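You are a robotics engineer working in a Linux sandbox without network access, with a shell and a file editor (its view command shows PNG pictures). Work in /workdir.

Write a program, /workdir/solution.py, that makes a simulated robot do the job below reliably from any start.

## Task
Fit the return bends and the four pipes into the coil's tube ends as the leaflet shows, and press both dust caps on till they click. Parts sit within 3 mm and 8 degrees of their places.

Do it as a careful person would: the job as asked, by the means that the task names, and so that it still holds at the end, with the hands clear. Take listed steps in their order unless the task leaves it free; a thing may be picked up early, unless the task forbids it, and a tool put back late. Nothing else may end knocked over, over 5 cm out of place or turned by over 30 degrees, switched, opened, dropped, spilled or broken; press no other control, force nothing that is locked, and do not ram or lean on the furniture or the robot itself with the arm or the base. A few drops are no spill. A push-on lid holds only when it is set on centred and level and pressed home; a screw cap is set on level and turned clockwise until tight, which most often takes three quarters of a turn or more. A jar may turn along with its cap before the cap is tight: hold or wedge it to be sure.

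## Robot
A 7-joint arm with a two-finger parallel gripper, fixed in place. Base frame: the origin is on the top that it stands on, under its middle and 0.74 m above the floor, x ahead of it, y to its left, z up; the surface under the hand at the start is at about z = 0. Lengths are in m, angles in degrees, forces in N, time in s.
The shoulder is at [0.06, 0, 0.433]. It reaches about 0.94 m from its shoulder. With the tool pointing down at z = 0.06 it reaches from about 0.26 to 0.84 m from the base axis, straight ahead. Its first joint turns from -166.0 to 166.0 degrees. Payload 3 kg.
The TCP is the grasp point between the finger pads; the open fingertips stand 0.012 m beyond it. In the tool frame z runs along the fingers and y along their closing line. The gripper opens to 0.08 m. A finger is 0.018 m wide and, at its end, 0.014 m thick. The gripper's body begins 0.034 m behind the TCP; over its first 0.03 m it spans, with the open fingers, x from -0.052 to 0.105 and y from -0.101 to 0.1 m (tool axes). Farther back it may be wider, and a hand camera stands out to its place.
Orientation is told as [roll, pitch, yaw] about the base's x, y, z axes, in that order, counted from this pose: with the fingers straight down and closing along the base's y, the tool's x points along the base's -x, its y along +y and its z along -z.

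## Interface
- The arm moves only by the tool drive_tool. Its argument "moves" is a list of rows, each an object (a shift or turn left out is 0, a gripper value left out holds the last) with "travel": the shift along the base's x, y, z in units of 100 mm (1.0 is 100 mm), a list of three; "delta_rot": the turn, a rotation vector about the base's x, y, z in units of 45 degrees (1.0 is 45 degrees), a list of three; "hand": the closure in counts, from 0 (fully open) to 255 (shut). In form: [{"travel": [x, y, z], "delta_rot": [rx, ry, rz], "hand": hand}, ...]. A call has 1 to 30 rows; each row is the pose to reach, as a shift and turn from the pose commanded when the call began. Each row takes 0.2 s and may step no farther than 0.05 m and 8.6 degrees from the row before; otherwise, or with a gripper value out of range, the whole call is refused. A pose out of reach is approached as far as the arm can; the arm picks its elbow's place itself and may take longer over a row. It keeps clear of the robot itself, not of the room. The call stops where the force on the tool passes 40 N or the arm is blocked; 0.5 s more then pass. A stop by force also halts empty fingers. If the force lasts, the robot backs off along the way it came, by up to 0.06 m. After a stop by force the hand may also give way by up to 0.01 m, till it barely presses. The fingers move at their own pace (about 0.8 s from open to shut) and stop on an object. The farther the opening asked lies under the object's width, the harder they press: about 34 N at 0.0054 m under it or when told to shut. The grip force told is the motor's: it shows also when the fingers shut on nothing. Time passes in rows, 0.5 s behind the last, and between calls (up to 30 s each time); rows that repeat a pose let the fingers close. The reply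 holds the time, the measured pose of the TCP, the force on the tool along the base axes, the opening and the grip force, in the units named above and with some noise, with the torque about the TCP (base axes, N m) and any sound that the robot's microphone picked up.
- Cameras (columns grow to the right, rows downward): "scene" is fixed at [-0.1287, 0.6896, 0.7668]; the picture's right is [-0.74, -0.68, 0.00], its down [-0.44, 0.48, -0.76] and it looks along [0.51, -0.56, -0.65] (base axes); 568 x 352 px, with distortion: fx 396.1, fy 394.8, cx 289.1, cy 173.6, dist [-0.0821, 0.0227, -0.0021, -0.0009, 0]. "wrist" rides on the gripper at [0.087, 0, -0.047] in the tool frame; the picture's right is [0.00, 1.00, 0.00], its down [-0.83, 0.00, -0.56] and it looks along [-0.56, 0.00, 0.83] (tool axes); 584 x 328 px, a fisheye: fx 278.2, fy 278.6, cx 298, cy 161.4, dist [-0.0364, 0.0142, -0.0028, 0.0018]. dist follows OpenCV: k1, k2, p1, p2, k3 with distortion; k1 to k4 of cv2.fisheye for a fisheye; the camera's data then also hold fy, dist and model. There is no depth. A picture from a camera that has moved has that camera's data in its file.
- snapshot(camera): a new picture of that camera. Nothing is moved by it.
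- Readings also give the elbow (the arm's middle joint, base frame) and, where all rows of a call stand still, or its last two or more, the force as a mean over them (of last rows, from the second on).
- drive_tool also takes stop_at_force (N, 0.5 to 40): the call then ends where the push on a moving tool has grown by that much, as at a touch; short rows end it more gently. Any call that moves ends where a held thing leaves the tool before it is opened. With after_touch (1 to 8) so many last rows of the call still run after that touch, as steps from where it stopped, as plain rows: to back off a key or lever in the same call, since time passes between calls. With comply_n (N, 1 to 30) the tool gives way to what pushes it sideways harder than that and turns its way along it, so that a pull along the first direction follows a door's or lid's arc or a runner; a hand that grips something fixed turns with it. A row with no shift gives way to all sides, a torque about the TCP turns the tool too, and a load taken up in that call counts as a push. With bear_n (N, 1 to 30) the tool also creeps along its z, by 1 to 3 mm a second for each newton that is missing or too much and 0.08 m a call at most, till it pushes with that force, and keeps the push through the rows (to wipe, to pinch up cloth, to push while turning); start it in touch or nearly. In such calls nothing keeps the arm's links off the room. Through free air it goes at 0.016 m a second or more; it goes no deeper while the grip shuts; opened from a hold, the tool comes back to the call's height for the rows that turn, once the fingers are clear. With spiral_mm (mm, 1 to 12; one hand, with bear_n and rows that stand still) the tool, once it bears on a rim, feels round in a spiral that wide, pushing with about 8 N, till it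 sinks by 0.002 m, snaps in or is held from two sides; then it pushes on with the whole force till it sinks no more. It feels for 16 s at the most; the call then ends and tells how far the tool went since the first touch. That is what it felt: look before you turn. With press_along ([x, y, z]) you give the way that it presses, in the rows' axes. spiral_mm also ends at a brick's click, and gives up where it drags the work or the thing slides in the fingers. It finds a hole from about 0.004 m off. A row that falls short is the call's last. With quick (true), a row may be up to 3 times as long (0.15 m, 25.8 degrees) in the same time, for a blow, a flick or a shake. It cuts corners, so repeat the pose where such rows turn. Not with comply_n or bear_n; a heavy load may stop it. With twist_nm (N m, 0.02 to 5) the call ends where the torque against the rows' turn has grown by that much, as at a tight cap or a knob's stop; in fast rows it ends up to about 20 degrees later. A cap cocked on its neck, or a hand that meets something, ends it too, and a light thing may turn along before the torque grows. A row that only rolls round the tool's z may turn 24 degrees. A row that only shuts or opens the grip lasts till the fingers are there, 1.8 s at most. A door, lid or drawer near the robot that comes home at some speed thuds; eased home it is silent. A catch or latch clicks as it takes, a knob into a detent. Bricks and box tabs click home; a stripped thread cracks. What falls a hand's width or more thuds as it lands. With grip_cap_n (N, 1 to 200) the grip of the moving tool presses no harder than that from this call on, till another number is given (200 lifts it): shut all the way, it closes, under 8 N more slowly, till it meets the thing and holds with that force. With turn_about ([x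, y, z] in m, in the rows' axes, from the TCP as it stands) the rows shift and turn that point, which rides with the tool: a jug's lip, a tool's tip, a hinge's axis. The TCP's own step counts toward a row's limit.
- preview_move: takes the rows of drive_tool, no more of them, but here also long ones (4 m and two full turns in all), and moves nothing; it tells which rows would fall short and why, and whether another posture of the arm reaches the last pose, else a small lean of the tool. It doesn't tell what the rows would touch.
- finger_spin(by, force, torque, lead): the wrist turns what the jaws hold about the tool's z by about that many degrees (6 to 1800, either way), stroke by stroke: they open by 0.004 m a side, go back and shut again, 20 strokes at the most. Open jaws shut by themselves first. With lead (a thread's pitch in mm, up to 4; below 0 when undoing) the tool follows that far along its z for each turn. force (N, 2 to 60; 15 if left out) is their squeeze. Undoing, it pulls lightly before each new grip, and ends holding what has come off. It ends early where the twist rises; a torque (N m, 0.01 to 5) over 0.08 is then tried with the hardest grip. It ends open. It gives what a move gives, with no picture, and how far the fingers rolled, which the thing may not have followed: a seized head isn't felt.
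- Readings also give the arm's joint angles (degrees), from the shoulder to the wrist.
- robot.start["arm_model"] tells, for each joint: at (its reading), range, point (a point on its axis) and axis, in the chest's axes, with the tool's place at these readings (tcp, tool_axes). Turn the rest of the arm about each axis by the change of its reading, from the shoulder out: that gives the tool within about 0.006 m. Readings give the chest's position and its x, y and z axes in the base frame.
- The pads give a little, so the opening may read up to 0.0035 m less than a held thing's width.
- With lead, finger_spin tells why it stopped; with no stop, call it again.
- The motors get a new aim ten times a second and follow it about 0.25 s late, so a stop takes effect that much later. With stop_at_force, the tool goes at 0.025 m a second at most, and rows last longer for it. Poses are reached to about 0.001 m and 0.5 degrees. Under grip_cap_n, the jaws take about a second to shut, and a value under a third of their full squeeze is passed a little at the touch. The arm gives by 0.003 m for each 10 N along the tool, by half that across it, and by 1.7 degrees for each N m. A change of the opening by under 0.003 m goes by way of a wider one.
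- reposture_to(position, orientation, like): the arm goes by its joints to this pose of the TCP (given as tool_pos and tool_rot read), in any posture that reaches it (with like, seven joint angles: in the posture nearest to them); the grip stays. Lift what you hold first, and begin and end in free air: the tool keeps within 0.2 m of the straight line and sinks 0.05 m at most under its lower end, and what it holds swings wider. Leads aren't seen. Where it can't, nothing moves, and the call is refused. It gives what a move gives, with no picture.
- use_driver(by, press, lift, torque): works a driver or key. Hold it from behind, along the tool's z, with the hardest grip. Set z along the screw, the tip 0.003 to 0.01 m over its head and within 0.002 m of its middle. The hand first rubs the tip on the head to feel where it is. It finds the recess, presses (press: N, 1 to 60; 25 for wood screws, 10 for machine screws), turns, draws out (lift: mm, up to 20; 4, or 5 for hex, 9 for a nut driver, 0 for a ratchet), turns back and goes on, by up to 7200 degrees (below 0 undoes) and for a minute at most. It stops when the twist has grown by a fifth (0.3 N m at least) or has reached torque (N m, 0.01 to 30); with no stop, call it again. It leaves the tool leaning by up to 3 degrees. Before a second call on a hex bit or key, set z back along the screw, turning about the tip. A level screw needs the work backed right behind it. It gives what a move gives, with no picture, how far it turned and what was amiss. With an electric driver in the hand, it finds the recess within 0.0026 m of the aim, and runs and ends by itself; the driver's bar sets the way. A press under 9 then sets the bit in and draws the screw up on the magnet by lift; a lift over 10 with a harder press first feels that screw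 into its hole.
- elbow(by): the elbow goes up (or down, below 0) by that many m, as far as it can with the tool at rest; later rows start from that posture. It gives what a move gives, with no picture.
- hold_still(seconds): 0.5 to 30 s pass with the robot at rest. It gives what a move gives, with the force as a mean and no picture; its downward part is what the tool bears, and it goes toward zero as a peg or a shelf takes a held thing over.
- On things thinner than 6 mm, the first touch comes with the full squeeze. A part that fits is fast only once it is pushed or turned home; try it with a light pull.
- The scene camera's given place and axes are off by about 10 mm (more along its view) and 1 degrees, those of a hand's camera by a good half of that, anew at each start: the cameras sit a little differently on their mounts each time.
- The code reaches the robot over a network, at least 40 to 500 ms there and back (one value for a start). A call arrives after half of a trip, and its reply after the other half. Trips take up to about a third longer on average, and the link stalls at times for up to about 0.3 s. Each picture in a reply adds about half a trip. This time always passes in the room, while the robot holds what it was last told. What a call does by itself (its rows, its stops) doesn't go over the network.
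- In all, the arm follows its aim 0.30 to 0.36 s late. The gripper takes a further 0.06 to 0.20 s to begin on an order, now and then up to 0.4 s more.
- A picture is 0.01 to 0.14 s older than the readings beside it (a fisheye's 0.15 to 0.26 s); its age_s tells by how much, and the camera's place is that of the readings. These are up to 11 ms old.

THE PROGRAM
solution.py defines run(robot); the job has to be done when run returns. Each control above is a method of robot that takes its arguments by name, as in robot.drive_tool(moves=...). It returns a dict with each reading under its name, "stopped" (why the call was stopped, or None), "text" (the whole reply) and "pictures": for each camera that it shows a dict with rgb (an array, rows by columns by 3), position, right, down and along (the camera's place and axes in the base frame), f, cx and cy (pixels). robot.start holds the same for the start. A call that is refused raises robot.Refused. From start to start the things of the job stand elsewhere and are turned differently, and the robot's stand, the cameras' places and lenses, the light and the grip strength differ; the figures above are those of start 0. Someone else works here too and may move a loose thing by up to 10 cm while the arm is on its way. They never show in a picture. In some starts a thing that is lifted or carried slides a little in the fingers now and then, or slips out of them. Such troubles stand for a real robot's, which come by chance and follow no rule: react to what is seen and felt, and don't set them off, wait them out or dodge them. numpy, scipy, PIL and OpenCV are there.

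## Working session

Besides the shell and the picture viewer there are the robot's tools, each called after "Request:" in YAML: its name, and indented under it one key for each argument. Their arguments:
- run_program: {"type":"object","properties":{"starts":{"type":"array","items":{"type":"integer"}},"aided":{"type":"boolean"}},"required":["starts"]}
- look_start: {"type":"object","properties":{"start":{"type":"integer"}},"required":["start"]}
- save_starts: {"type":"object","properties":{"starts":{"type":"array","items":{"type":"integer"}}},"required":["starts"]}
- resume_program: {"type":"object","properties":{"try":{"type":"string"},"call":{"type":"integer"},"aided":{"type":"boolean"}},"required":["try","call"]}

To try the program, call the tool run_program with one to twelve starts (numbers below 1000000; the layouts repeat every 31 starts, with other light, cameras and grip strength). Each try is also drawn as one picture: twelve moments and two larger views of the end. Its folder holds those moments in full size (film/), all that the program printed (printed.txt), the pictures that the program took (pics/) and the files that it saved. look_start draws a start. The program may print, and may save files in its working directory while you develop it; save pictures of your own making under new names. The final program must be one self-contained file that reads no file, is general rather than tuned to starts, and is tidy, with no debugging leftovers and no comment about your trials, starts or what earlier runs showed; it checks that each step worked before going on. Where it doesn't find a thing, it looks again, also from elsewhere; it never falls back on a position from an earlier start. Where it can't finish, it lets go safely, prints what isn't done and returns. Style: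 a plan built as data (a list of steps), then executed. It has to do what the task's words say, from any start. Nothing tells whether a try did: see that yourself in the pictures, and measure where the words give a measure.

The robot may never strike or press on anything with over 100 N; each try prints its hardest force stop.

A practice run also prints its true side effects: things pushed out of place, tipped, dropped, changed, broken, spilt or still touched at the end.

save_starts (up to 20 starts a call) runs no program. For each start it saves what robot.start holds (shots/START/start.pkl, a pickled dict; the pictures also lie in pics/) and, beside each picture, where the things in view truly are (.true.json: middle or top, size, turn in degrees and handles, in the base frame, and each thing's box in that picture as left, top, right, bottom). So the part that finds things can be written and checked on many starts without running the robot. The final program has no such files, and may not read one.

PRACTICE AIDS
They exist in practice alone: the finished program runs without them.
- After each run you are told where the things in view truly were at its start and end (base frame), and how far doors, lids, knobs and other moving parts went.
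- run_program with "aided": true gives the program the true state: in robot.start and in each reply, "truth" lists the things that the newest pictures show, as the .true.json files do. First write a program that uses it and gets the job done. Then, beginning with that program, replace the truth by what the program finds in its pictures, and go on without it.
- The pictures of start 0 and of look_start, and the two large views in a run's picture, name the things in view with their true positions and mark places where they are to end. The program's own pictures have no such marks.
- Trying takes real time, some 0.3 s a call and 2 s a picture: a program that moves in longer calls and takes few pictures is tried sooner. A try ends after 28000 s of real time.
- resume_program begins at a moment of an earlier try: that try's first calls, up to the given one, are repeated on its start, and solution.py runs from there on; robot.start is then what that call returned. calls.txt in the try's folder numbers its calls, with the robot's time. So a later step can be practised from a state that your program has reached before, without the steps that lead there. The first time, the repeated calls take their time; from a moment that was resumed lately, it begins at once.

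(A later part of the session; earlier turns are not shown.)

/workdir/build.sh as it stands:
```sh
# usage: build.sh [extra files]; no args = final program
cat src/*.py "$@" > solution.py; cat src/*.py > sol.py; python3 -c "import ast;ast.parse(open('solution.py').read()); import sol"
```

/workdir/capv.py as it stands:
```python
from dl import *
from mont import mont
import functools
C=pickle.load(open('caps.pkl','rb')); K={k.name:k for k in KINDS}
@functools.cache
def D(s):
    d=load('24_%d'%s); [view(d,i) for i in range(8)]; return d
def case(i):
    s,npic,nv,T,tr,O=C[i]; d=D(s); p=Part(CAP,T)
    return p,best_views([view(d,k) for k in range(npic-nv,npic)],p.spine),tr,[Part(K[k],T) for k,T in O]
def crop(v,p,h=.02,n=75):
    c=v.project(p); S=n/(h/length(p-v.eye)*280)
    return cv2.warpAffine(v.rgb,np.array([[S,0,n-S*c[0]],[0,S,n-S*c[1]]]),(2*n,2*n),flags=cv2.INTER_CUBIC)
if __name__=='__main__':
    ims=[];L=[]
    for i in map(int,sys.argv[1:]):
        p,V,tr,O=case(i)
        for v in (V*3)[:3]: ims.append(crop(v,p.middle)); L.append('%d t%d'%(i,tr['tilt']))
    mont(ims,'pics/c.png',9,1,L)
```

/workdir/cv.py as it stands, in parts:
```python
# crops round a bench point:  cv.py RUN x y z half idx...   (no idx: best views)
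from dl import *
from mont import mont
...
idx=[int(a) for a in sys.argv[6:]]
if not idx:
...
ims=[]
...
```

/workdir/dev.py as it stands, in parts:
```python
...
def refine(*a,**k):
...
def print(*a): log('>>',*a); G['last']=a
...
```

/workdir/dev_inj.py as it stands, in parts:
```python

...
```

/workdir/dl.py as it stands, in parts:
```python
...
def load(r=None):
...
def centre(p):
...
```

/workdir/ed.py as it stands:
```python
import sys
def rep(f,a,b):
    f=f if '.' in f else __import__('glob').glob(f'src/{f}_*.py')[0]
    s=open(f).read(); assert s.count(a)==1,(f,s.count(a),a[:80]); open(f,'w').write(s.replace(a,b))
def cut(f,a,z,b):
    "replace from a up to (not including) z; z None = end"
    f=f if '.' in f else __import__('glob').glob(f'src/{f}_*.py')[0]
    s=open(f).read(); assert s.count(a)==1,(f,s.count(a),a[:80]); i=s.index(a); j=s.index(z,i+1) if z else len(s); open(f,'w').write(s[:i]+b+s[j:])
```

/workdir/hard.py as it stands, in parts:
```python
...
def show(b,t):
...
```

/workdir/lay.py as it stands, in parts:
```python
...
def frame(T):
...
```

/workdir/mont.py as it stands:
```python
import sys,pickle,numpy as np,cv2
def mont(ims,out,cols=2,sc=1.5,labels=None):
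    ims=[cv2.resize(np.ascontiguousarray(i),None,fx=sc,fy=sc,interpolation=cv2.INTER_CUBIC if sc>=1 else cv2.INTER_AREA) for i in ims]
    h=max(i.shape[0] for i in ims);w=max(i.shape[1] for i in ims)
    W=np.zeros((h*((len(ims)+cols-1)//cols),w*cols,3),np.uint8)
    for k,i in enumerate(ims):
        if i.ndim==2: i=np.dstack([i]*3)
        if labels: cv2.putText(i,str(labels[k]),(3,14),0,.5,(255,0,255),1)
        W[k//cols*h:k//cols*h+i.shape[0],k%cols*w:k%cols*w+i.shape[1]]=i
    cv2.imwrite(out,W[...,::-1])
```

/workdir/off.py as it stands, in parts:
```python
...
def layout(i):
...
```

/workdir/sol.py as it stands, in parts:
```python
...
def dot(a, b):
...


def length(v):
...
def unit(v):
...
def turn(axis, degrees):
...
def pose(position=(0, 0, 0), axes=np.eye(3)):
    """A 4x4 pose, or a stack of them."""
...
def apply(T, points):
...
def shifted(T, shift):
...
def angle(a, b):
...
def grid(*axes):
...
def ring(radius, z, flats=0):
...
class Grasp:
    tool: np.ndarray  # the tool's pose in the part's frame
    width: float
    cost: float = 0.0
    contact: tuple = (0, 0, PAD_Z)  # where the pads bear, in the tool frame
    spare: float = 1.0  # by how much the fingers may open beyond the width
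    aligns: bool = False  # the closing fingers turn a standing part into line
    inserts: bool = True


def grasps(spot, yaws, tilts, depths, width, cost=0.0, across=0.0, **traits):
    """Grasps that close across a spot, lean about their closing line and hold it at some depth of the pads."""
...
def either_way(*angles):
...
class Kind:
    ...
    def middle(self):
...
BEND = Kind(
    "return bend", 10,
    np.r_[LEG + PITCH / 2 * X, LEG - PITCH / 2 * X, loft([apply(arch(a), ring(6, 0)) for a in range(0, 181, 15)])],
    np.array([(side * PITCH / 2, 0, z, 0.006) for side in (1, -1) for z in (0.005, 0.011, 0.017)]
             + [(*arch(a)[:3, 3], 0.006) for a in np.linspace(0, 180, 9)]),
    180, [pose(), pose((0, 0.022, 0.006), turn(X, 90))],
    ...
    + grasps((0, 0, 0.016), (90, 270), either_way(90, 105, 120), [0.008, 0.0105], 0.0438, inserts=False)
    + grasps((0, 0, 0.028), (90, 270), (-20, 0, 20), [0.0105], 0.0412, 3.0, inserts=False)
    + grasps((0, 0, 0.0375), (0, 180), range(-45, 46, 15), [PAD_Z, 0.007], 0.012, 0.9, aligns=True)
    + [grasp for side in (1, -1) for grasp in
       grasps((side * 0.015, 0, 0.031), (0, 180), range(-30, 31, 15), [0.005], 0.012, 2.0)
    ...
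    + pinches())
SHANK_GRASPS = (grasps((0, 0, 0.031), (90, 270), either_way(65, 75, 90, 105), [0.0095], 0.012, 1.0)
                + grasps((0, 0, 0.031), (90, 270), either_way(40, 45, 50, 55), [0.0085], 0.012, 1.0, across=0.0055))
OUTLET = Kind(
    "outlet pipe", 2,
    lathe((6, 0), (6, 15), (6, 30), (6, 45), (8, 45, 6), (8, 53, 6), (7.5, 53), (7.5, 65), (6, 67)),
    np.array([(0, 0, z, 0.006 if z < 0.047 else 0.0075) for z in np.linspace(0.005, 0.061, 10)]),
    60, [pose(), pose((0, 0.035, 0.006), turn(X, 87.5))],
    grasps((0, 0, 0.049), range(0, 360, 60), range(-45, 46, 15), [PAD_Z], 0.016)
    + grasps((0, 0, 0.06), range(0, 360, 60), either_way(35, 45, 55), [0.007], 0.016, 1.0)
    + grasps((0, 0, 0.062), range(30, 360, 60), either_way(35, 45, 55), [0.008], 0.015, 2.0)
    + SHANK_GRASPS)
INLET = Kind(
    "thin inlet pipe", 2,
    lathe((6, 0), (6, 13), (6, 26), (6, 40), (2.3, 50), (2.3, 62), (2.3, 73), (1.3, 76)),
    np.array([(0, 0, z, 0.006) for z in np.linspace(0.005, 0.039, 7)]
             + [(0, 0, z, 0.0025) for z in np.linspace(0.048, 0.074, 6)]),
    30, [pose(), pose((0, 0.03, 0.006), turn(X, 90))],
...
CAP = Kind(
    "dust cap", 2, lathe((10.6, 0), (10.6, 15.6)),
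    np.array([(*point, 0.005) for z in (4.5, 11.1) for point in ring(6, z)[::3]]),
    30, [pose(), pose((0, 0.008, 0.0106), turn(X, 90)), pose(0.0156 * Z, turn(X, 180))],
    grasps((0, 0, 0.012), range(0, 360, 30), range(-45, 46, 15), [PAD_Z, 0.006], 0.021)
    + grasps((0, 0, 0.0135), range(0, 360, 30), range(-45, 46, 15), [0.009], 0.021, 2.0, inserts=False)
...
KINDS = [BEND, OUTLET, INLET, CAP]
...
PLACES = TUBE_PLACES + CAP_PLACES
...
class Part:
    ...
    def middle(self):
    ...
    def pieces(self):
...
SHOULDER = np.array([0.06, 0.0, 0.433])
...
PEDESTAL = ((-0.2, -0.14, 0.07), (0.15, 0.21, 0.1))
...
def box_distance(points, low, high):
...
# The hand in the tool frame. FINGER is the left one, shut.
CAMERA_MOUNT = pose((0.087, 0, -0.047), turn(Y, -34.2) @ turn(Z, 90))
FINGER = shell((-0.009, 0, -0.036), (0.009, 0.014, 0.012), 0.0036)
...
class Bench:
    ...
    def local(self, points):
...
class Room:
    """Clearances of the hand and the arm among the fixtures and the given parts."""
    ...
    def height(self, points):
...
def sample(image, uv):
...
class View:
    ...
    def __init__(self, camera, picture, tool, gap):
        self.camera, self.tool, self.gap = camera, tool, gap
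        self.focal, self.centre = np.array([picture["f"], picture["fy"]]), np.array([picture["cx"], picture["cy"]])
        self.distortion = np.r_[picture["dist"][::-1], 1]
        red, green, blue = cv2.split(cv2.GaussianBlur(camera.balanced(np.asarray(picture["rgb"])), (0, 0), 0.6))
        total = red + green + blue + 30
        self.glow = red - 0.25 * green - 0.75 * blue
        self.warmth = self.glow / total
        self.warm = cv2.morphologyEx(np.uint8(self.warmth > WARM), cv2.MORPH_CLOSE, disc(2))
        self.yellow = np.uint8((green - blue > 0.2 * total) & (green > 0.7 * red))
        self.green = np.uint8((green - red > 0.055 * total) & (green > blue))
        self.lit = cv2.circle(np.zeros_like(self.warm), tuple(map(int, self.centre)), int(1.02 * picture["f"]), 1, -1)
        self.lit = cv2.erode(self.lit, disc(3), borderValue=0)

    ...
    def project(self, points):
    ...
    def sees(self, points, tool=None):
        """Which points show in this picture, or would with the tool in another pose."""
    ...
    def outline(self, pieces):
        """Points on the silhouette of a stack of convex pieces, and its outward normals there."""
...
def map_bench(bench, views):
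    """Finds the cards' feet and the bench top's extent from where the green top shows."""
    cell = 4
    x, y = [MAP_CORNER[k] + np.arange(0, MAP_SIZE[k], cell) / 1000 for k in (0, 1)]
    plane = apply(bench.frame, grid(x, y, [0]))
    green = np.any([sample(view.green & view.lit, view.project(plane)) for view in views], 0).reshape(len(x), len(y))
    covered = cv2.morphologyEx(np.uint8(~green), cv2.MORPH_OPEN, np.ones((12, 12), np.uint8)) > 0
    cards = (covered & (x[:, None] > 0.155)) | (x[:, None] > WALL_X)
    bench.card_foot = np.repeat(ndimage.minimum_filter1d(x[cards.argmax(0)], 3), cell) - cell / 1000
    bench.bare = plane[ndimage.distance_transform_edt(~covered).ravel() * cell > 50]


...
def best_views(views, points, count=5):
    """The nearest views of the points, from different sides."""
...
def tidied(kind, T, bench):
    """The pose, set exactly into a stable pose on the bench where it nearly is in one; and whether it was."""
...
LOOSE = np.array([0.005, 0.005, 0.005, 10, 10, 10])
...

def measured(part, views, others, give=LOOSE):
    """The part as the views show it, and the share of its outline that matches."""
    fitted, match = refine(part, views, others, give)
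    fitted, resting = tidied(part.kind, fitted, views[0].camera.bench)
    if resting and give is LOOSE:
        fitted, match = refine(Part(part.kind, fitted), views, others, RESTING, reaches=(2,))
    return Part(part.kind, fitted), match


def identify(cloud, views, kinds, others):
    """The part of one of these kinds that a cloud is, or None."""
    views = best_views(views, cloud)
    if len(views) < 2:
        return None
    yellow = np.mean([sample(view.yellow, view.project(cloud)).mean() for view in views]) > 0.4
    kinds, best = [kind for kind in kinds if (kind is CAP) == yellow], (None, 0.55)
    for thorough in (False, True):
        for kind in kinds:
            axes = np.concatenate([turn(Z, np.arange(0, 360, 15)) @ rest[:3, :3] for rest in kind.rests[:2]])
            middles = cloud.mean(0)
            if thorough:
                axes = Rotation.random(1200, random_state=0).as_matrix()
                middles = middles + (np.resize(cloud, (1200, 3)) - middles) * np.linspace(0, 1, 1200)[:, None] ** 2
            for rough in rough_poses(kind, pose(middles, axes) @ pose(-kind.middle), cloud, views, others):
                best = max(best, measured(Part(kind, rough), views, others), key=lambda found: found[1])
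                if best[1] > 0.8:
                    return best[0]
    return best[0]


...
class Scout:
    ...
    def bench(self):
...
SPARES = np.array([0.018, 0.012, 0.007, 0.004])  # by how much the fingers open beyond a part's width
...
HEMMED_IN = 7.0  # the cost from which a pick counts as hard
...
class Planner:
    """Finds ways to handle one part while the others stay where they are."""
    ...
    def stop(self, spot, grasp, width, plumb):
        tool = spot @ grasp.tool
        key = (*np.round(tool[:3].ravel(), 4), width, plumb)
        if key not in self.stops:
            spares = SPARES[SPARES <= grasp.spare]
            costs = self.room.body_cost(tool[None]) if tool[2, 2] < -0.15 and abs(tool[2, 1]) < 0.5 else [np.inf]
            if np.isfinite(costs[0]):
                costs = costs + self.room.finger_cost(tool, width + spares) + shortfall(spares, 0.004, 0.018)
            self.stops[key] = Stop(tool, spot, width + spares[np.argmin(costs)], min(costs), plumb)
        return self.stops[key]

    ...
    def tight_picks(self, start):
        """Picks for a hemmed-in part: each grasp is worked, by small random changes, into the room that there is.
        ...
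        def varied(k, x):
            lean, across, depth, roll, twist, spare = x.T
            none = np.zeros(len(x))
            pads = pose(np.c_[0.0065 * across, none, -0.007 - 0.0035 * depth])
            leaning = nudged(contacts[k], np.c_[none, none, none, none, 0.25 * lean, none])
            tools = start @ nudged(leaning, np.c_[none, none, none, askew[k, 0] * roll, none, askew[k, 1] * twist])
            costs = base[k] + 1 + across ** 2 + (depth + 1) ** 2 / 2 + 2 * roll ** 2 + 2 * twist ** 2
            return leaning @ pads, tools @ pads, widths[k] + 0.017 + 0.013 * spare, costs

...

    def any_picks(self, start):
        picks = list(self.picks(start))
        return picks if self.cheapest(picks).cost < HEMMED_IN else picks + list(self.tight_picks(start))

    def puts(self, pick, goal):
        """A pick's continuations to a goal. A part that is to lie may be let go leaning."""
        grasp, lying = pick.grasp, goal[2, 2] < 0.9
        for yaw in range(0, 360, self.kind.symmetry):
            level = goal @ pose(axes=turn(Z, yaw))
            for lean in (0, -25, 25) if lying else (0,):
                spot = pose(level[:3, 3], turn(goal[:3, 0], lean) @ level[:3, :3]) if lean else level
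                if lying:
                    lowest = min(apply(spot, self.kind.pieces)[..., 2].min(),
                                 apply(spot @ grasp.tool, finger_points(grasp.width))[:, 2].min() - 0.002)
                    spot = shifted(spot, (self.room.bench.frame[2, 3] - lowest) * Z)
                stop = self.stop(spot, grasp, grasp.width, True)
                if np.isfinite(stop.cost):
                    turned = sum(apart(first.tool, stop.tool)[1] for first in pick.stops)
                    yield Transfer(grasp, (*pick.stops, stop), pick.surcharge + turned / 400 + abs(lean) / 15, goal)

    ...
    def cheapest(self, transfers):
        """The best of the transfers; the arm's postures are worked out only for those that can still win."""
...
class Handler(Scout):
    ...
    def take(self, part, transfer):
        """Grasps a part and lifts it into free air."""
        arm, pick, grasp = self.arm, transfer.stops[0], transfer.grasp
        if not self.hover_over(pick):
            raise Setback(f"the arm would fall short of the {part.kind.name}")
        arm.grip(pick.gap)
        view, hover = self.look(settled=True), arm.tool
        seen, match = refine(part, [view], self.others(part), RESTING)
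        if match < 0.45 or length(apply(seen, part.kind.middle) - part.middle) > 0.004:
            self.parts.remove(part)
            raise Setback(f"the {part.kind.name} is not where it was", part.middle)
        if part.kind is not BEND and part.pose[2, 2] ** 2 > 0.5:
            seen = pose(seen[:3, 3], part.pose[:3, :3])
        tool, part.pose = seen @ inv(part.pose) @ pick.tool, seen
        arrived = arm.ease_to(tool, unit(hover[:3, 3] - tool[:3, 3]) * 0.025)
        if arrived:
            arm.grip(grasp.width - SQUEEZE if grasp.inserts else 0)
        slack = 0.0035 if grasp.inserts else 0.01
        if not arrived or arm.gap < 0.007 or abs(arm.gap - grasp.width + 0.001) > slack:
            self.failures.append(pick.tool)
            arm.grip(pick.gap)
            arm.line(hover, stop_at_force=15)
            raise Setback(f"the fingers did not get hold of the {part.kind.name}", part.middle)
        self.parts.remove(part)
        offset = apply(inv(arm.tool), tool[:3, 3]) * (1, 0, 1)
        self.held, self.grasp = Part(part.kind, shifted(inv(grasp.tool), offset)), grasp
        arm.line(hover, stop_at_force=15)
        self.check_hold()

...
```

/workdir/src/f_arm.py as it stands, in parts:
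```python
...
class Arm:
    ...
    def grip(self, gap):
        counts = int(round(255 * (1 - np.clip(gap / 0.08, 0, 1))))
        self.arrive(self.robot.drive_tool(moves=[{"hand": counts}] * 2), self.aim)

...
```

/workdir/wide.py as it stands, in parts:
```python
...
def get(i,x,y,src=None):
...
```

View /workdir/pics/c.png

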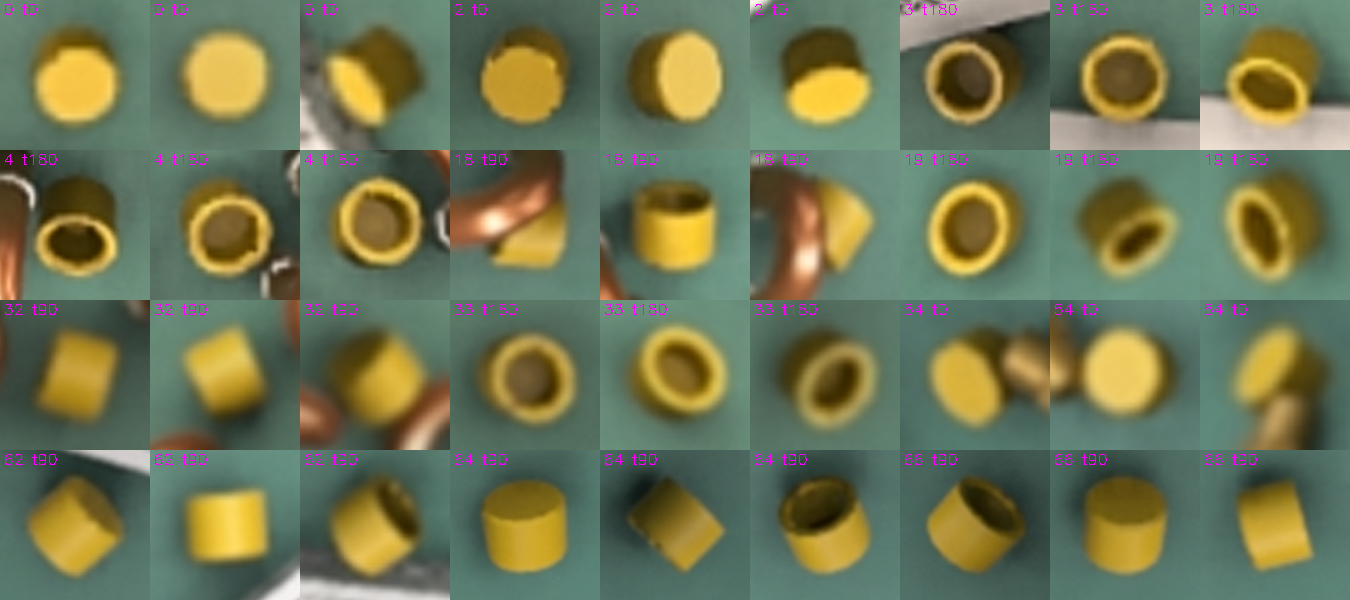

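```bash
cd /workdir && cat > e3.py <<'EOF'
from ed import *
rep('e','''def measured(part, views, others, give=LOOSE):
    """The part as the views show it, and the share of its outline that matches."""
    fitted, match = refine(part, views, others, give)
    fitted, resting = tidied(part.kind, fitted, views[0].camera.bench)
    if resting and give is LOOSE:
''','''def openness(face, views):
    """How much the views speak for an end of a cap being the open one, which is darker inside than on its rim."""
    votes = 0
    for view in views:
        facing = dot(unit(view.eye - face[:3, 3]), -face[:3, 2])
        inside, rim = [view.project(apply(face, ring(radius, 0))) for radius in (3.5, 9)]
        if facing > 0.25 and view.sees(face[None, :3, 3])[0]:
            ratio = np.median(sample(view.glow, inside)) / max(np.median(sample(view.glow, rim)), 1)
            votes += facing ** 2 * np.clip(0.82 - ratio, -0.2, 0.2)
    return votes


def measured(part, views, others):
    """The part as the views show it, and the share of its outline that matches."""
    fitted, match = refine(part, views, others, LOOSE)
    if part.kind is CAP:
        fitted = max(fitted, fitted @ CAP.rests[2], key=lambda T: openness(T, views) + 0.001 * T[2, 2])
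    fitted, resting = tidied(part.kind, fitted, views[0].camera.bench)
    if resting:
''')
EOF
python3 e3.py; sh build.sh dev.py dev_inj.py; cat > t1.py <<'EOF'
from capv import *
for i in [0,1,2,3,4,13,14,15,18,19,20,28,29,32,33,34,41,42,54,62,63,64,65,66,67,68,99,132,163]:
    p,V,tr,O=case(i); R=[]
    for T in (p.pose,p.pose@CAP.rests[2]):
        r=[]
        for v in V:
            f=dot(unit(v.eye-T[:3,3]),-T[:3,2]); a,b=[np.median(sample(v.glow,v.project(apply(T,ring(x,0))))) for x in (3.5,9)]
            if f>.25: r.append('%.1f:%.2f'%(f,a/b))
        R.append(' '.join(r))
    q,m=measured(p,V,O); print(i,tr['tilt'],'|'.join(R),'-> %d m%.2f'%(angle(q.pose[:3,2],Z),m))
EOF
python3 t1.py
```

```text
0 0 |0.9:1.36 1.0:1.25 0.4:1.64 0.6:1.64 0.7:1.68 -> 0 m0.99
1 0 |1.0:1.17 0.7:1.45 0.8:1.51 1.0:1.19 0.3:2.05 -> 0 m0.97
2 0 |0.9:1.14 0.8:1.19 0.6:1.37 -> 0 m0.99
3 180 |0.9:0.45 1.0:0.51 0.7:0.74 -> 179 m0.98
4 180 |0.7:0.55 0.9:0.65 1.0:0.65 -> 179 m0.96
13 0 |1.0:1.25 0.9:1.44 0.8:1.62 0.4:1.64 0.4:2.02 -> 0 m1.00
14 0 |0.9:1.19 0.6:1.41 0.5:1.67 0.9:1.13 0.8:1.41 -> 0 m0.99
15 0 |1.0:1.04 0.7:1.25 0.8:1.32 -> 0 m0.94
18 90 0.5:1.18|0.3:0.94 -> 90 m0.97
19 180 |0.9:0.59 0.5:1.01 0.7:0.97 -> 179 m1.00
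20 180 |1.0:0.41 0.7:0.49 0.7:0.44 -> 179 m0.98
28 0 |0.9:1.22 0.9:1.43 0.6:1.72 0.7:1.89 0.9:1.42 -> 0 m1.00
29 0 |0.9:1.29 0.8:1.46 0.7:1.54 0.4:1.88 0.7:1.65 -> 0 m0.99
32 90 0.5:1.55|0.6:1.33 0.6:1.63 -> 90 m0.97
33 180 |0.9:0.60 0.9:0.77 0.8:0.85 0.8:1.07 -> 0 m0.93
34 180 |0.8:0.43 0.8:0.40 0.7:0.57 -> 179 m0.99
41 0 |0.7:1.27 0.6:1.50 0.9:1.33 0.7:1.73 0.6:1.76 -> 0 m0.97
42 0 |1.0:1.08 0.8:1.31 0.9:1.41 0.4:1.64 0.4:1.62 -> 0 m0.94
54 0 0.4:1.56 1.0:1.28 0.9:1.44| -> 0 m0.96
62 90 0.3:1.10|0.4:1.18 -> 89 m1.00
63 90 0.3:0.77|0.5:1.20 -> 90 m0.99
64 90 0.7:0.76|0.5:1.05 -> 90 m1.00
65 90 0.5:1.45 0.5:1.58| -> 89 m1.00
66 90 0.6:1.06|0.5:0.66 -> 89 m0.98
67 90 0.3:1.16|0.6:1.03 -> 90 m0.99
68 0 |0.8:1.16 0.6:1.35 0.9:1.37 0.6:1.92 0.4:1.93 -> 0 m0.98
99 0 |0.8:1.33 0.5:1.71 0.7:1.63 0.9:1.40 0.7:1.65 -> 0 m0.98
132 0 |0.6:1.45 0.8:1.38 0.9:1.29 0.6:1.67 0.4:1.58 -> 0 m0.95
163 0 |0.9:1.21 0.5:1.51 0.6:1.27 0.7:1.56 0.9:1.34 -> 0 m0.94
```

```bash
cd /workdir && cat > e3.py <<'EOF'
from ed import *
rep('e','''        self.glow = red - 0.25 * green - 0.75 * blue
''','''        self.light, self.glow = 0.3 * red + 0.6 * green + 0.1 * blue, red - 0.25 * green - 0.75 * blue
''')
rep('e','np.median(sample(view.glow, inside)) / max(np.median(sample(view.glow, rim)), 1)','np.median(sample(view.light, inside)) / (np.median(sample(view.light, rim)) + 1)')
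EOF
python3 e3.py; sh build.sh dev.py dev_inj.py; sed -i 's/v.glow/v.light/' t1.py; python3 t1.py
```

```text
0 0 |0.9:1.06 1.0:1.06 0.4:1.18 0.6:1.11 0.7:1.13 -> 0 m0.99
1 0 |1.0:1.04 0.7:1.07 0.8:1.07 1.0:1.06 0.3:1.12 -> 0 m0.97
2 0 |0.9:1.03 0.8:1.05 0.6:1.05 -> 0 m0.99
3 180 |0.9:0.36 1.0:0.54 0.7:0.45 -> 179 m0.98
4 180 |0.7:0.29 0.9:0.56 1.0:0.66 -> 179 m0.96
13 0 |1.0:1.07 0.9:1.11 0.8:1.10 0.4:1.15 0.4:1.15 -> 0 m1.00
14 0 |0.9:1.04 0.6:1.08 0.5:1.09 0.9:1.03 0.8:1.08 -> 0 m0.99
15 0 |1.0:1.02 0.7:1.06 0.8:1.09 -> 0 m0.94
18 90 0.5:0.78|0.3:1.67 -> 89 m0.97
19 180 |0.9:0.49 0.5:0.46 0.7:0.47 -> 179 m1.00
20 180 |1.0:0.35 0.7:0.30 0.7:0.28 -> 179 m0.98
28 0 |0.9:1.06 0.9:1.12 0.6:1.12 0.7:1.13 0.9:1.10 -> 0 m1.00
29 0 |0.9:1.09 0.8:1.10 0.7:1.08 0.4:1.12 0.7:1.12 -> 0 m0.99
32 90 0.5:0.83|0.6:0.70 0.6:0.75 -> 89 m0.97
33 180 |0.9:0.54 0.9:0.50 0.8:0.42 0.8:0.49 -> 179 m0.93
34 180 |0.8:0.36 0.8:0.28 0.7:0.37 -> 179 m0.99
41 0 |0.7:1.04 0.6:1.06 0.9:1.09 0.7:1.12 0.6:1.10 -> 0 m0.97
42 0 |1.0:1.04 0.8:1.12 0.9:1.12 0.4:1.22 0.4:1.12 -> 0 m0.94
54 0 0.4:1.11 1.0:1.12 0.9:1.28| -> 0 m0.96
62 90 0.3:0.89|0.4:0.65 -> 90 m1.00
63 90 0.3:0.63|0.5:1.00 -> 90 m0.99
64 90 0.7:0.66|0.5:1.00 -> 90 m1.00
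65 90 0.5:0.80 0.5:0.79| -> 90 m1.00
66 90 0.6:0.98|0.5:0.61 -> 89 m0.98
67 90 0.3:0.76|0.6:0.96 -> 90 m0.99
68 0 |0.8:1.03 0.6:1.03 0.9:1.10 0.6:1.14 0.4:1.14 -> 0 m0.98
99 0 |0.8:1.10 0.5:1.11 0.7:1.13 0.9:1.12 0.7:1.13 -> 0 m0.98
132 0 |0.6:1.13 0.8:1.08 0.9:1.10 0.6:1.16 0.4:1.15 -> 0 m0.95
163 0 |0.9:1.04 0.5:1.08 0.6:1.08 0.7:1.10 0.9:1.06 -> 0 m0.94
```

```bash
cd /workdir && cat > pv.py <<'EOF'
# pv.py run,npic,kindletter ... : lying part overlays + truth
from dl import *
from mont import mont
import functools
K={k.name:k for k in KINDS}; PL={p.name:p for p in PLACES}
@functools.cache
def D(s):
    d=load(s); [view(d,i) for i in range(8)]; return d
def case(arg):
    r,n,k=arg.split(','); d=D(r); npic,nv,a,P=[s for s in d['stock'] if s[0]<=int(n)][-1]
    P=[Part(K[a],T,PL.get(pl)) for a,T,pl in P]; kind=dict(o=OUTLET,i=INLET,b=BEND,c=CAP)[k]
    p=min([p for p in P if p.kind is kind and not p.place],key=lambda p:p.pose[2,2])
    return d,p,[o for o in P if o is not p],range(npic-nv,npic)
def crop(v,p,h=.06,n=130):
    c=v.project(p.middle); S=n/(h/length(p.middle-v.eye)*280); M=np.array([[S,0,n-S*c[0]],[0,S,n-S*c[1]]])
    im=cv2.warpAffine(v.rgb,M,(2*n,2*n),flags=cv2.INTER_CUBIC)
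    for u in v.project(v.outline(p.pieces)[0]): cv2.circle(im,tuple(int(round(x)) for x in M@[*u,1]),1,(0,255,0),-1)
    return im
if __name__=='__main__':
    ims=[];L=[]
    for a in sys.argv[1:]:
        d,p,O,I=case(a); V=best_views([view(d,i) for i in I],p.spine)
        tr=[t for v in V for t in v.truth or [] if t['name']==p.kind.name and length(centre(p)-t['centre'])<.03]
        print(a,centre(p),p.pose[:3,2].round(2),tr and (tr[0]['centre'],tr[0]['yaw'],tr[0]['tilt']),'m%.2f'%measured(p,V,O)[1])
        for v in V[:2]: ims.append(crop(v,p)); L.append(a)
    mont(ims,'pics/c.png',4,1,L)
EOF
python3 pv.py 24_21,97,o 24_8,23,o 24_8,35,o 24_2,42,o 24_19,39,i 24_23,21,o
```

```text
24_21,97,o [ 0.43   -0.0392  0.008 ] [-0.61 -0.79  0.04] ([0.438, -0.029, 0.008], 141.0, 88) m0.57
24_8,23,o [0.5039 0.2711 0.0294] [ 0.51 -0.18  0.84] ([0.503, 0.271, 0.03], -114.0, 36) m0.83
24_8,35,o [0.4804 0.2768 0.0079] [ 0.42 -0.91  0.04] ([0.481, 0.276, 0.008], -156.0, 88) m0.95
24_2,42,o [ 0.1024 -0.1844  0.0077] [0.88 0.48 0.04] ([0.102, -0.186, 0.008], -152.0, 88) m0.90
24_19,39,i [ 0.193  -0.0939  0.0066] [-0.67  0.74 -0.  ] ([0.194, -0.094, 0.006], -139.0, 90) m0.80
24_23,21,o [ 0.5736 -0.1374  0.0081] [-0.67 -0.74  0.04] ([0.573, -0.137, 0.008], 137.0, 88) m0.91
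```

View /workdir/pics/c.png

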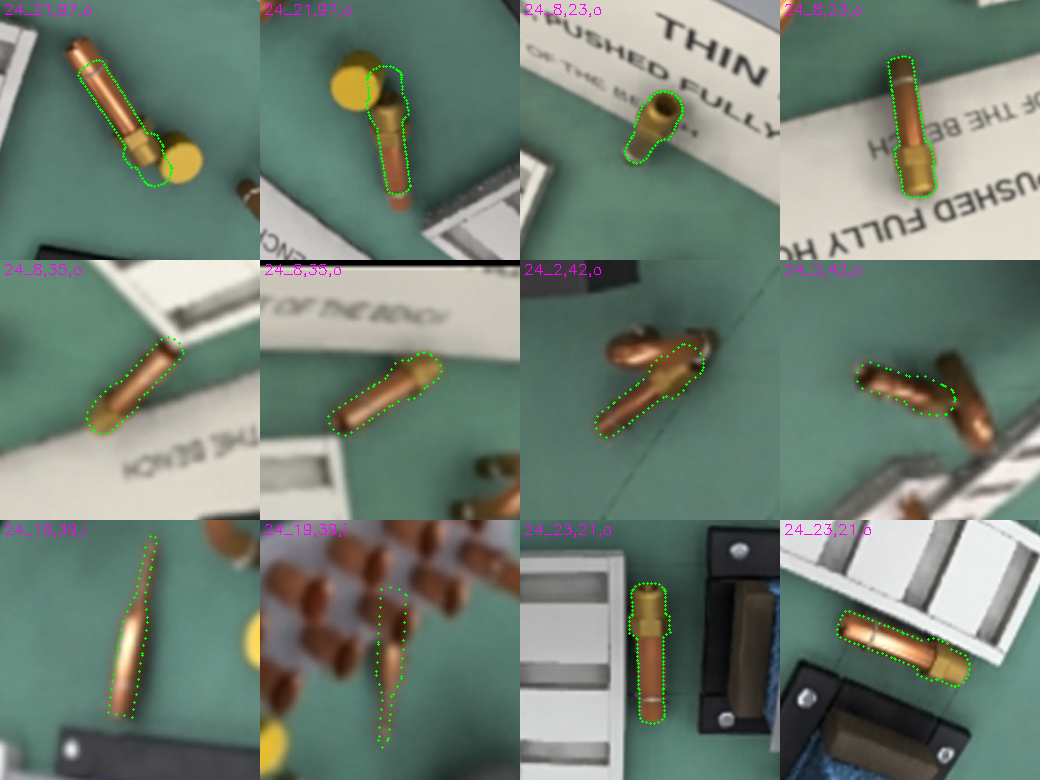

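```bash
cd /workdir && cat > e3.py <<'EOF'
from ed import *
cut('b','SHANK_GRASPS = (','OUTLET = Kind','''

def shank_grasps(pipe_length):
    """Grasps for a lying pipe: across its shank, or by its two ends."""
    flat = pose(axes=turn(X, -90))
    return (grasps((0, 0, 0.031), (90, 270), either_way(65, 75, 90, 105), [0.0095], 0.012, 1.0, aligns=True)
            + grasps((0, 0, 0.031), (90, 270), either_way(40, 45, 50, 55), [0.0085], 0.012, 1.0, across=0.0055)
            + [grasp for z in (0.005, 0.018) for grasp in
               grasps((0, 0, z), (90, 270), either_way(65, 90, 115), [0.0095], 0.012, 2.0, aligns=True, inserts=False)]
            + [replace(grasp, tool=flat @ grasp.tool) for grasp in
               grasps((0, -pipe_length / 2, 0), (0, 180), range(-40, 41, 20), [0.008], pipe_length, 2.0, inserts=False)])


''')
rep('b','''[0.008], 0.015, 2.0)
    + SHANK_GRASPS)''','''[0.008], 0.015, 2.0)
    + grasps((0, 0, 0.055), (90, 270), either_way(65, 90, 115), [0.0095], 0.017, 2.0, aligns=True, inserts=False)
    + shank_grasps(0.067))''')
rep('b','''    + SHANK_GRASPS)''','''    + grasps((0, 0, 0.062), (90, 270), either_way(65, 90, 115), [0.008], 0.0046, 3.0, aligns=True, inserts=False)
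    + shank_grasps(0.076))''')
rep('b','# the closing fingers turn a standing part into line','# the closing fingers turn the part into line')
rep('h','spares = SPARES[SPARES <= grasp.spare]','spares = SPARES[SPARES <= min(grasp.spare, WIDEST + 1e-6 - width)]')
rep('h','widths[k] + 0.017 + 0.013 * spare, costs','np.minimum(widths[k] + 0.017 + 0.013 * spare, WIDEST), costs')
rep('c','CAMERA_MOUNT =','WIDEST = 0.08\nCAMERA_MOUNT =')
rep('f','gap / 0.08','gap / WIDEST')
rep('i','arm.gap < 0.007 or','arm.gap < grasp.width / 2 or')
EOF
python3 e3.py; sh build.sh dev.py dev_inj.py; cat > t1.py <<'EOF'
from pv import *
near=np.array([0,0,0,130,0,50,0.]); rng=np.random.default_rng(0)
for a in '24_8,35,o 24_2,42,o 24_19,39,i 24_23,21,o'.split():
    d,p,O,I=case(a); t=time.time(); pl=Planner(d['cam'].bench,p.kind,O,near,[],rng); pk=pl.any_picks(p.pose); c=pl.cheapest(pk); print(a,len(pk),'%.1f'%c.cost,c.grasp and c.grasp.width,'%.0fs'%(time.time()-t))
EOF
python3 t1.py; cat > mc.py <<'EOF'
# Monte Carlo of dropped parts resting against something: mc.py seed n
from off import *
near=np.array([0,0,0,130,0,50,0.])
def make(n):
    rng=np.random.default_rng(n); i=int(rng.integers(31)); b,parts=layout(i); kind=KINDS[[0,0,1,2,3][n%5]]
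    ks=[k for k,pl in enumerate(PLACES) if pl.kind is kind]; k=rng.choice(ks)
    O=[Part(pl.kind,b.frame@pl.pose,pl) for pl in PLACES[:k]]+[p for p in parts if KINDS.index(p.kind)>KINDS.index(kind)]
    room=Room(b,O); src=rng.choice([p for p in parts if p.kind is kind]).middle
    def free(T):
        P=apply(T,kind.pieces.reshape(-1,3)); return (room.height(P)<=P[:,2]+.0003).all() and length((P-SHOULDER+(.06,0,0))[:,:2]).min()>.1
    while True:
        c=src+rng.uniform()*(apply(b.frame,PLACES[k].pose[:3,3])-src)+rng.normal(0,.05,3); c[2]=0
        T=pose(c,turn(Z,rng.uniform(0,360)))@kind.rests[rng.integers(3) if kind is CAP else 1]
        if free(T): break
    w=turn(Z,rng.uniform(0,360))@X*.001
    for _ in range(int(rng.exponential(20 if kind is BEND else 50))):
        if free(shifted(T,w)): T=shifted(T,w)
    return i,b,Part(kind,T),O
if __name__=='__main__':
  N=0
  for n in eval(sys.argv[1]):
    i,b,p,O=make(n); pl=Planner(b,p.kind,O,near,[],np.random.default_rng(0)); c=pl.cheapest(pl.any_picks(p.pose)); N+=1
    if c.cost>14: print(n,'L%d'%i,p.kind.name[-9:],b.local(p.middle)[:2].round(3),'base',p.middle[:2].round(2),'%.0f'%c.cost,flush=True)
  print('of',N)
EOF
(OMP_NUM_THREADS=1 python3 mc.py 'range(100)' > o1.txt & OMP_NUM_THREADS=1 python3 mc.py 'range(100,200)' > o2.txt; wait); cat o1.txt o2.txt
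```

```text
24_8,35,o 0 inf None 3s
24_2,42,o 35 11.9 0.012 4s
24_19,39,i 0 inf None 2s
24_23,21,o 35 6.7 0.067 3s
2 L25 tlet pipe [-0.109 -0.219] base [ 0.16 -0.11] inf
3 L25 nlet pipe [-0.161 -0.281] base [ 0.08 -0.12] inf
4 L22 dust cap [0.063 0.204] base [ 0.65 -0.36] 16
48 L4 nlet pipe [-0.165 -0.333] base [ 0.13 -0.08] inf
58 L15 nlet pipe [-0.079  0.154] base [ 0.22 -0.1 ] inf
82 L22 tlet pipe [0.171 0.378] base [ 0.83 -0.47] inf
of 100
101 L9 turn bend [-0.094  0.147] base [ 0.21 -0.1 ] inf
103 L17 nlet pipe [-0.106 -0.192] base [0.14 0.11] inf
106 L17 turn bend [0.232 0.473] base [0.48 0.77] inf
121 L8 turn bend [-0.085 -0.06 ] base [ 0.21 -0.01] inf
131 L14 turn bend [-0.107 -0.07 ] base [0.14 0.13] inf
133 L16 nlet pipe [-0.066 -0.166] base [ 0.15 -0.18] inf
153 L21 nlet pipe [-0.164  0.189] base [ 0.14 -0.06] inf
175 L23 turn bend [-0.085  0.196] base [0.19 0.11] inf
190 L9 turn bend [-0.205  0.433] base [0.1  0.18] inf
191 L3 turn bend [-0.085 -0.194] base [ 0.19 -0.11] inf
of 100
```

```bash
cd /workdir && cat > t1.py <<'EOF'
from pv import *
from wide import get
def hm(b,O,p,n=130,S=2):
    room=Room(b,O+[p]); g=grid(p.middle[0]+np.arange(n,-n,-1/S)/1000,p.middle[1]+np.arange(n,-n,-1/S)/1000,[0.])
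    h=room.height(g); ped=box_distance(g+.08*Z,*PEDESTAL)==0
    im=cv2.applyColorMap(np.uint8(np.clip(h/.1,0,1)**.6*255).reshape(2*n*S,-1),cv2.COLORMAP_TURBO)[...,::-1].copy(); im[ped.reshape(2*n*S,-1)]//=2; im[ped.reshape(2*n*S,-1)]+=127
    return im
d,p,O,I=case('24_8,35,o'); ims=[hm(d['cam'].bench,O,p)]
b,parts,p=get(14,-.05,-.12,'11_14'); ims.append(hm(b,[o for o in parts if o is not p],p)); print(p.pose,b.frame,b.local(p.middle))
mont(ims,'pics/c.png',2,1)
EOF
python3 t1.py; RAW=1 python3 -c "
import sys; sys.argv='x 11_14 -.05 -.12 .025 .07'.split(); import mont; m=mont.mont; mont.mont=lambda ims,o,c,s,l:m(ims[:3],'pics/d.png',3,.9,l); exec(open('cv.py').read())"
```

```text
[[-0.2809 -0.9595  0.0191  0.1997]
 [ 0.9596 -0.2805  0.0221  0.0755]
 [-0.0158  0.0246  0.9996  0.0077]
 [ 0.      0.      0.      1.    ]] [[ 1.      0.0014  0.      0.2499]
 [-0.0014  1.      0.      0.2   ]
 [ 0.      0.      1.      0.0004]
 [ 0.      0.      0.      1.    ]] [-0.0496 -0.1241  0.0302]
```

View /workdir/pics/c.png

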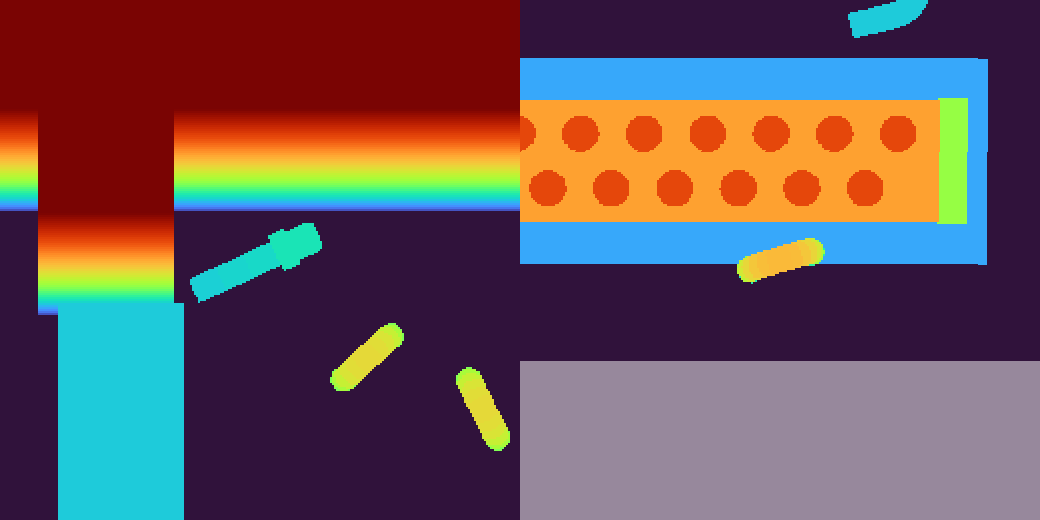

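View /workdir/pics/d.png

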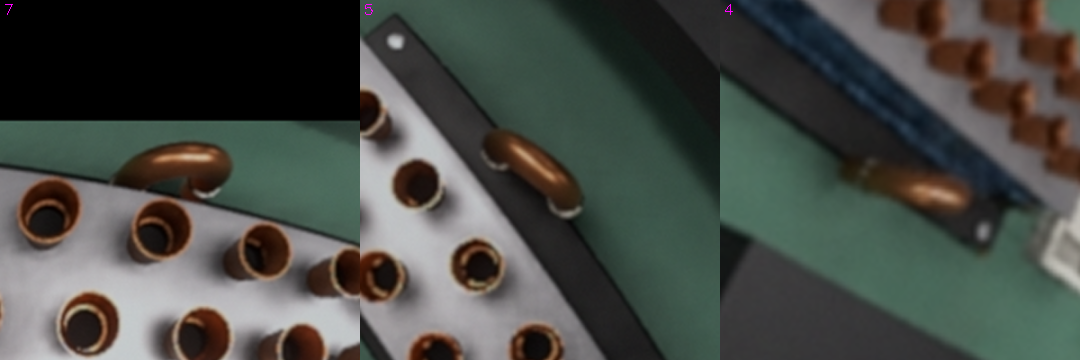

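```bash
cd /workdir && cat > e3.py <<'EOF'
from ed import *
rep('b','''    + grasps((0, 0, 0.028), (90, 270), (-20, 0, 20), [0.0105], 0.0412, 3.0, inserts=False)
''','''    + grasps((0, 0, 0.028), (90, 270), (-20, 0, 20), [0.0105], 0.0412, 3.0, inserts=False)
    + grasps((0, 0, 0.032), (90, 270), (-20, 0, 20), [0.0105], 0.04, 5.0, inserts=False)
''')
rep('e','''    bench.card_foot = np.repeat(ndimage.minimum_filter1d(x[cards.argmax(0)], 3), cell) - cell / 1000
''','''    feet = ndimage.grey_closing(x[cards.argmax(0)], 110 // cell)  # what is narrower than this is no card
    bench.card_foot = np.repeat(ndimage.minimum_filter1d(feet, 3), cell) - cell / 1000
''')
rep('e','''    yellow = np.mean([sample(view.yellow, view.project(cloud)).mean() for view in views]) > 0.4
    kinds, best = [kind for kind in kinds if (kind is CAP) == yellow], (None, 0.55)
''','''    yellow = np.mean([sample(view.yellow, view.project(cloud)).mean() for view in views])
    kinds, best = [kind for kind in kinds if (yellow > 0.25 if kind is CAP else yellow < 0.7)], (None, 0.55)
''')
rep('e','''                best = max(best, measured(Part(kind, rough), views, others), key=lambda found: found[1])
                if best[1] > 0.8:
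                    return best[0]
''','''                for slide in (0, *either_way(0.007, 0.014)) if kind in (OUTLET, INLET) else (0,):
                    found = measured(Part(kind, rough @ pose(slide * Z)), views, others)
                    best = found if found[1] > best[1] else best
                if best[1] > 0.8:
                    return best[0]
''')
EOF
python3 e3.py; sh build.sh dev.py; cat > t1.py <<'EOF'
from hard import *
b,parts,p=get(14,-.05,-.12,'11_14')
for s in range(4):
    pl=Planner(b,p.kind,[o for o in parts if o is not p],near,[],np.random.default_rng(s)); pk=pl.any_picks(p.pose); c=pl.cheapest(pk)
    print(len(pk),show(b,c),c.stops and ((c.grasp.tool[:3,3]*1e3).round(),c.stops[0].tool[:3].round(3).tolist(),c.stops[0].gap))
EOF
python3 t1.py
```

```text
2 cost 16.6 s11.1 [5.6] w40 -> [-0.05 -0.12  0.01] t1 (array([-0., -1., 42.]), [[0.978, 0.039, -0.207, 0.202], [0.037, -0.999, -0.011, 0.076], [-0.207, 0.003, -0.978, 0.049]], np.float64(0.052619767664144015))
3 cost 16.0 s10.9 [5.1] w40 -> [-0.05 -0.12  0.01] t1 (array([ 0.,  3., 44.]), [[0.952, 0.153, -0.264, 0.198], [0.144, -0.988, -0.053, 0.076], [-0.269, 0.012, -0.963, 0.051]], np.float64(0.05967678402745446))
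2 cost 16.0 s11.0 [5.1] w40 -> [-0.05 -0.12  0.01] t1 (array([ 0.,  2., 43.]), [[0.959, 0.121, -0.258, 0.199], [0.103, -0.991, -0.08, 0.077], [-0.266, 0.05, -0.963, 0.051]], np.float64(0.06717964333682516))
2 cost 16.5 s10.9 [5.7] w40 -> [-0.05 -0.12  0.01] t1 (array([ 0.,  1., 43.]), [[0.966, 0.108, -0.234, 0.2], [0.091, -0.992, -0.082, 0.077], [-0.241, 0.058, -0.969, 0.051]], np.float64(0.05515936934153366))
```

```bash
cd /workdir && cat > e3.py <<'EOF'
from ed import *
cut('h','    def any_picks(self, start):','    def puts(','''    def any_picks(self, start):
        picks = list(self.picks(start))
        for limit in (HEMMED_IN, 15, 25, 25):
            if self.cheapest(picks).cost > limit:
                picks += self.tight_picks(start)
        return picks

''')
EOF
python3 e3.py; sh build.sh dev.py
```

```text
(no output)
```

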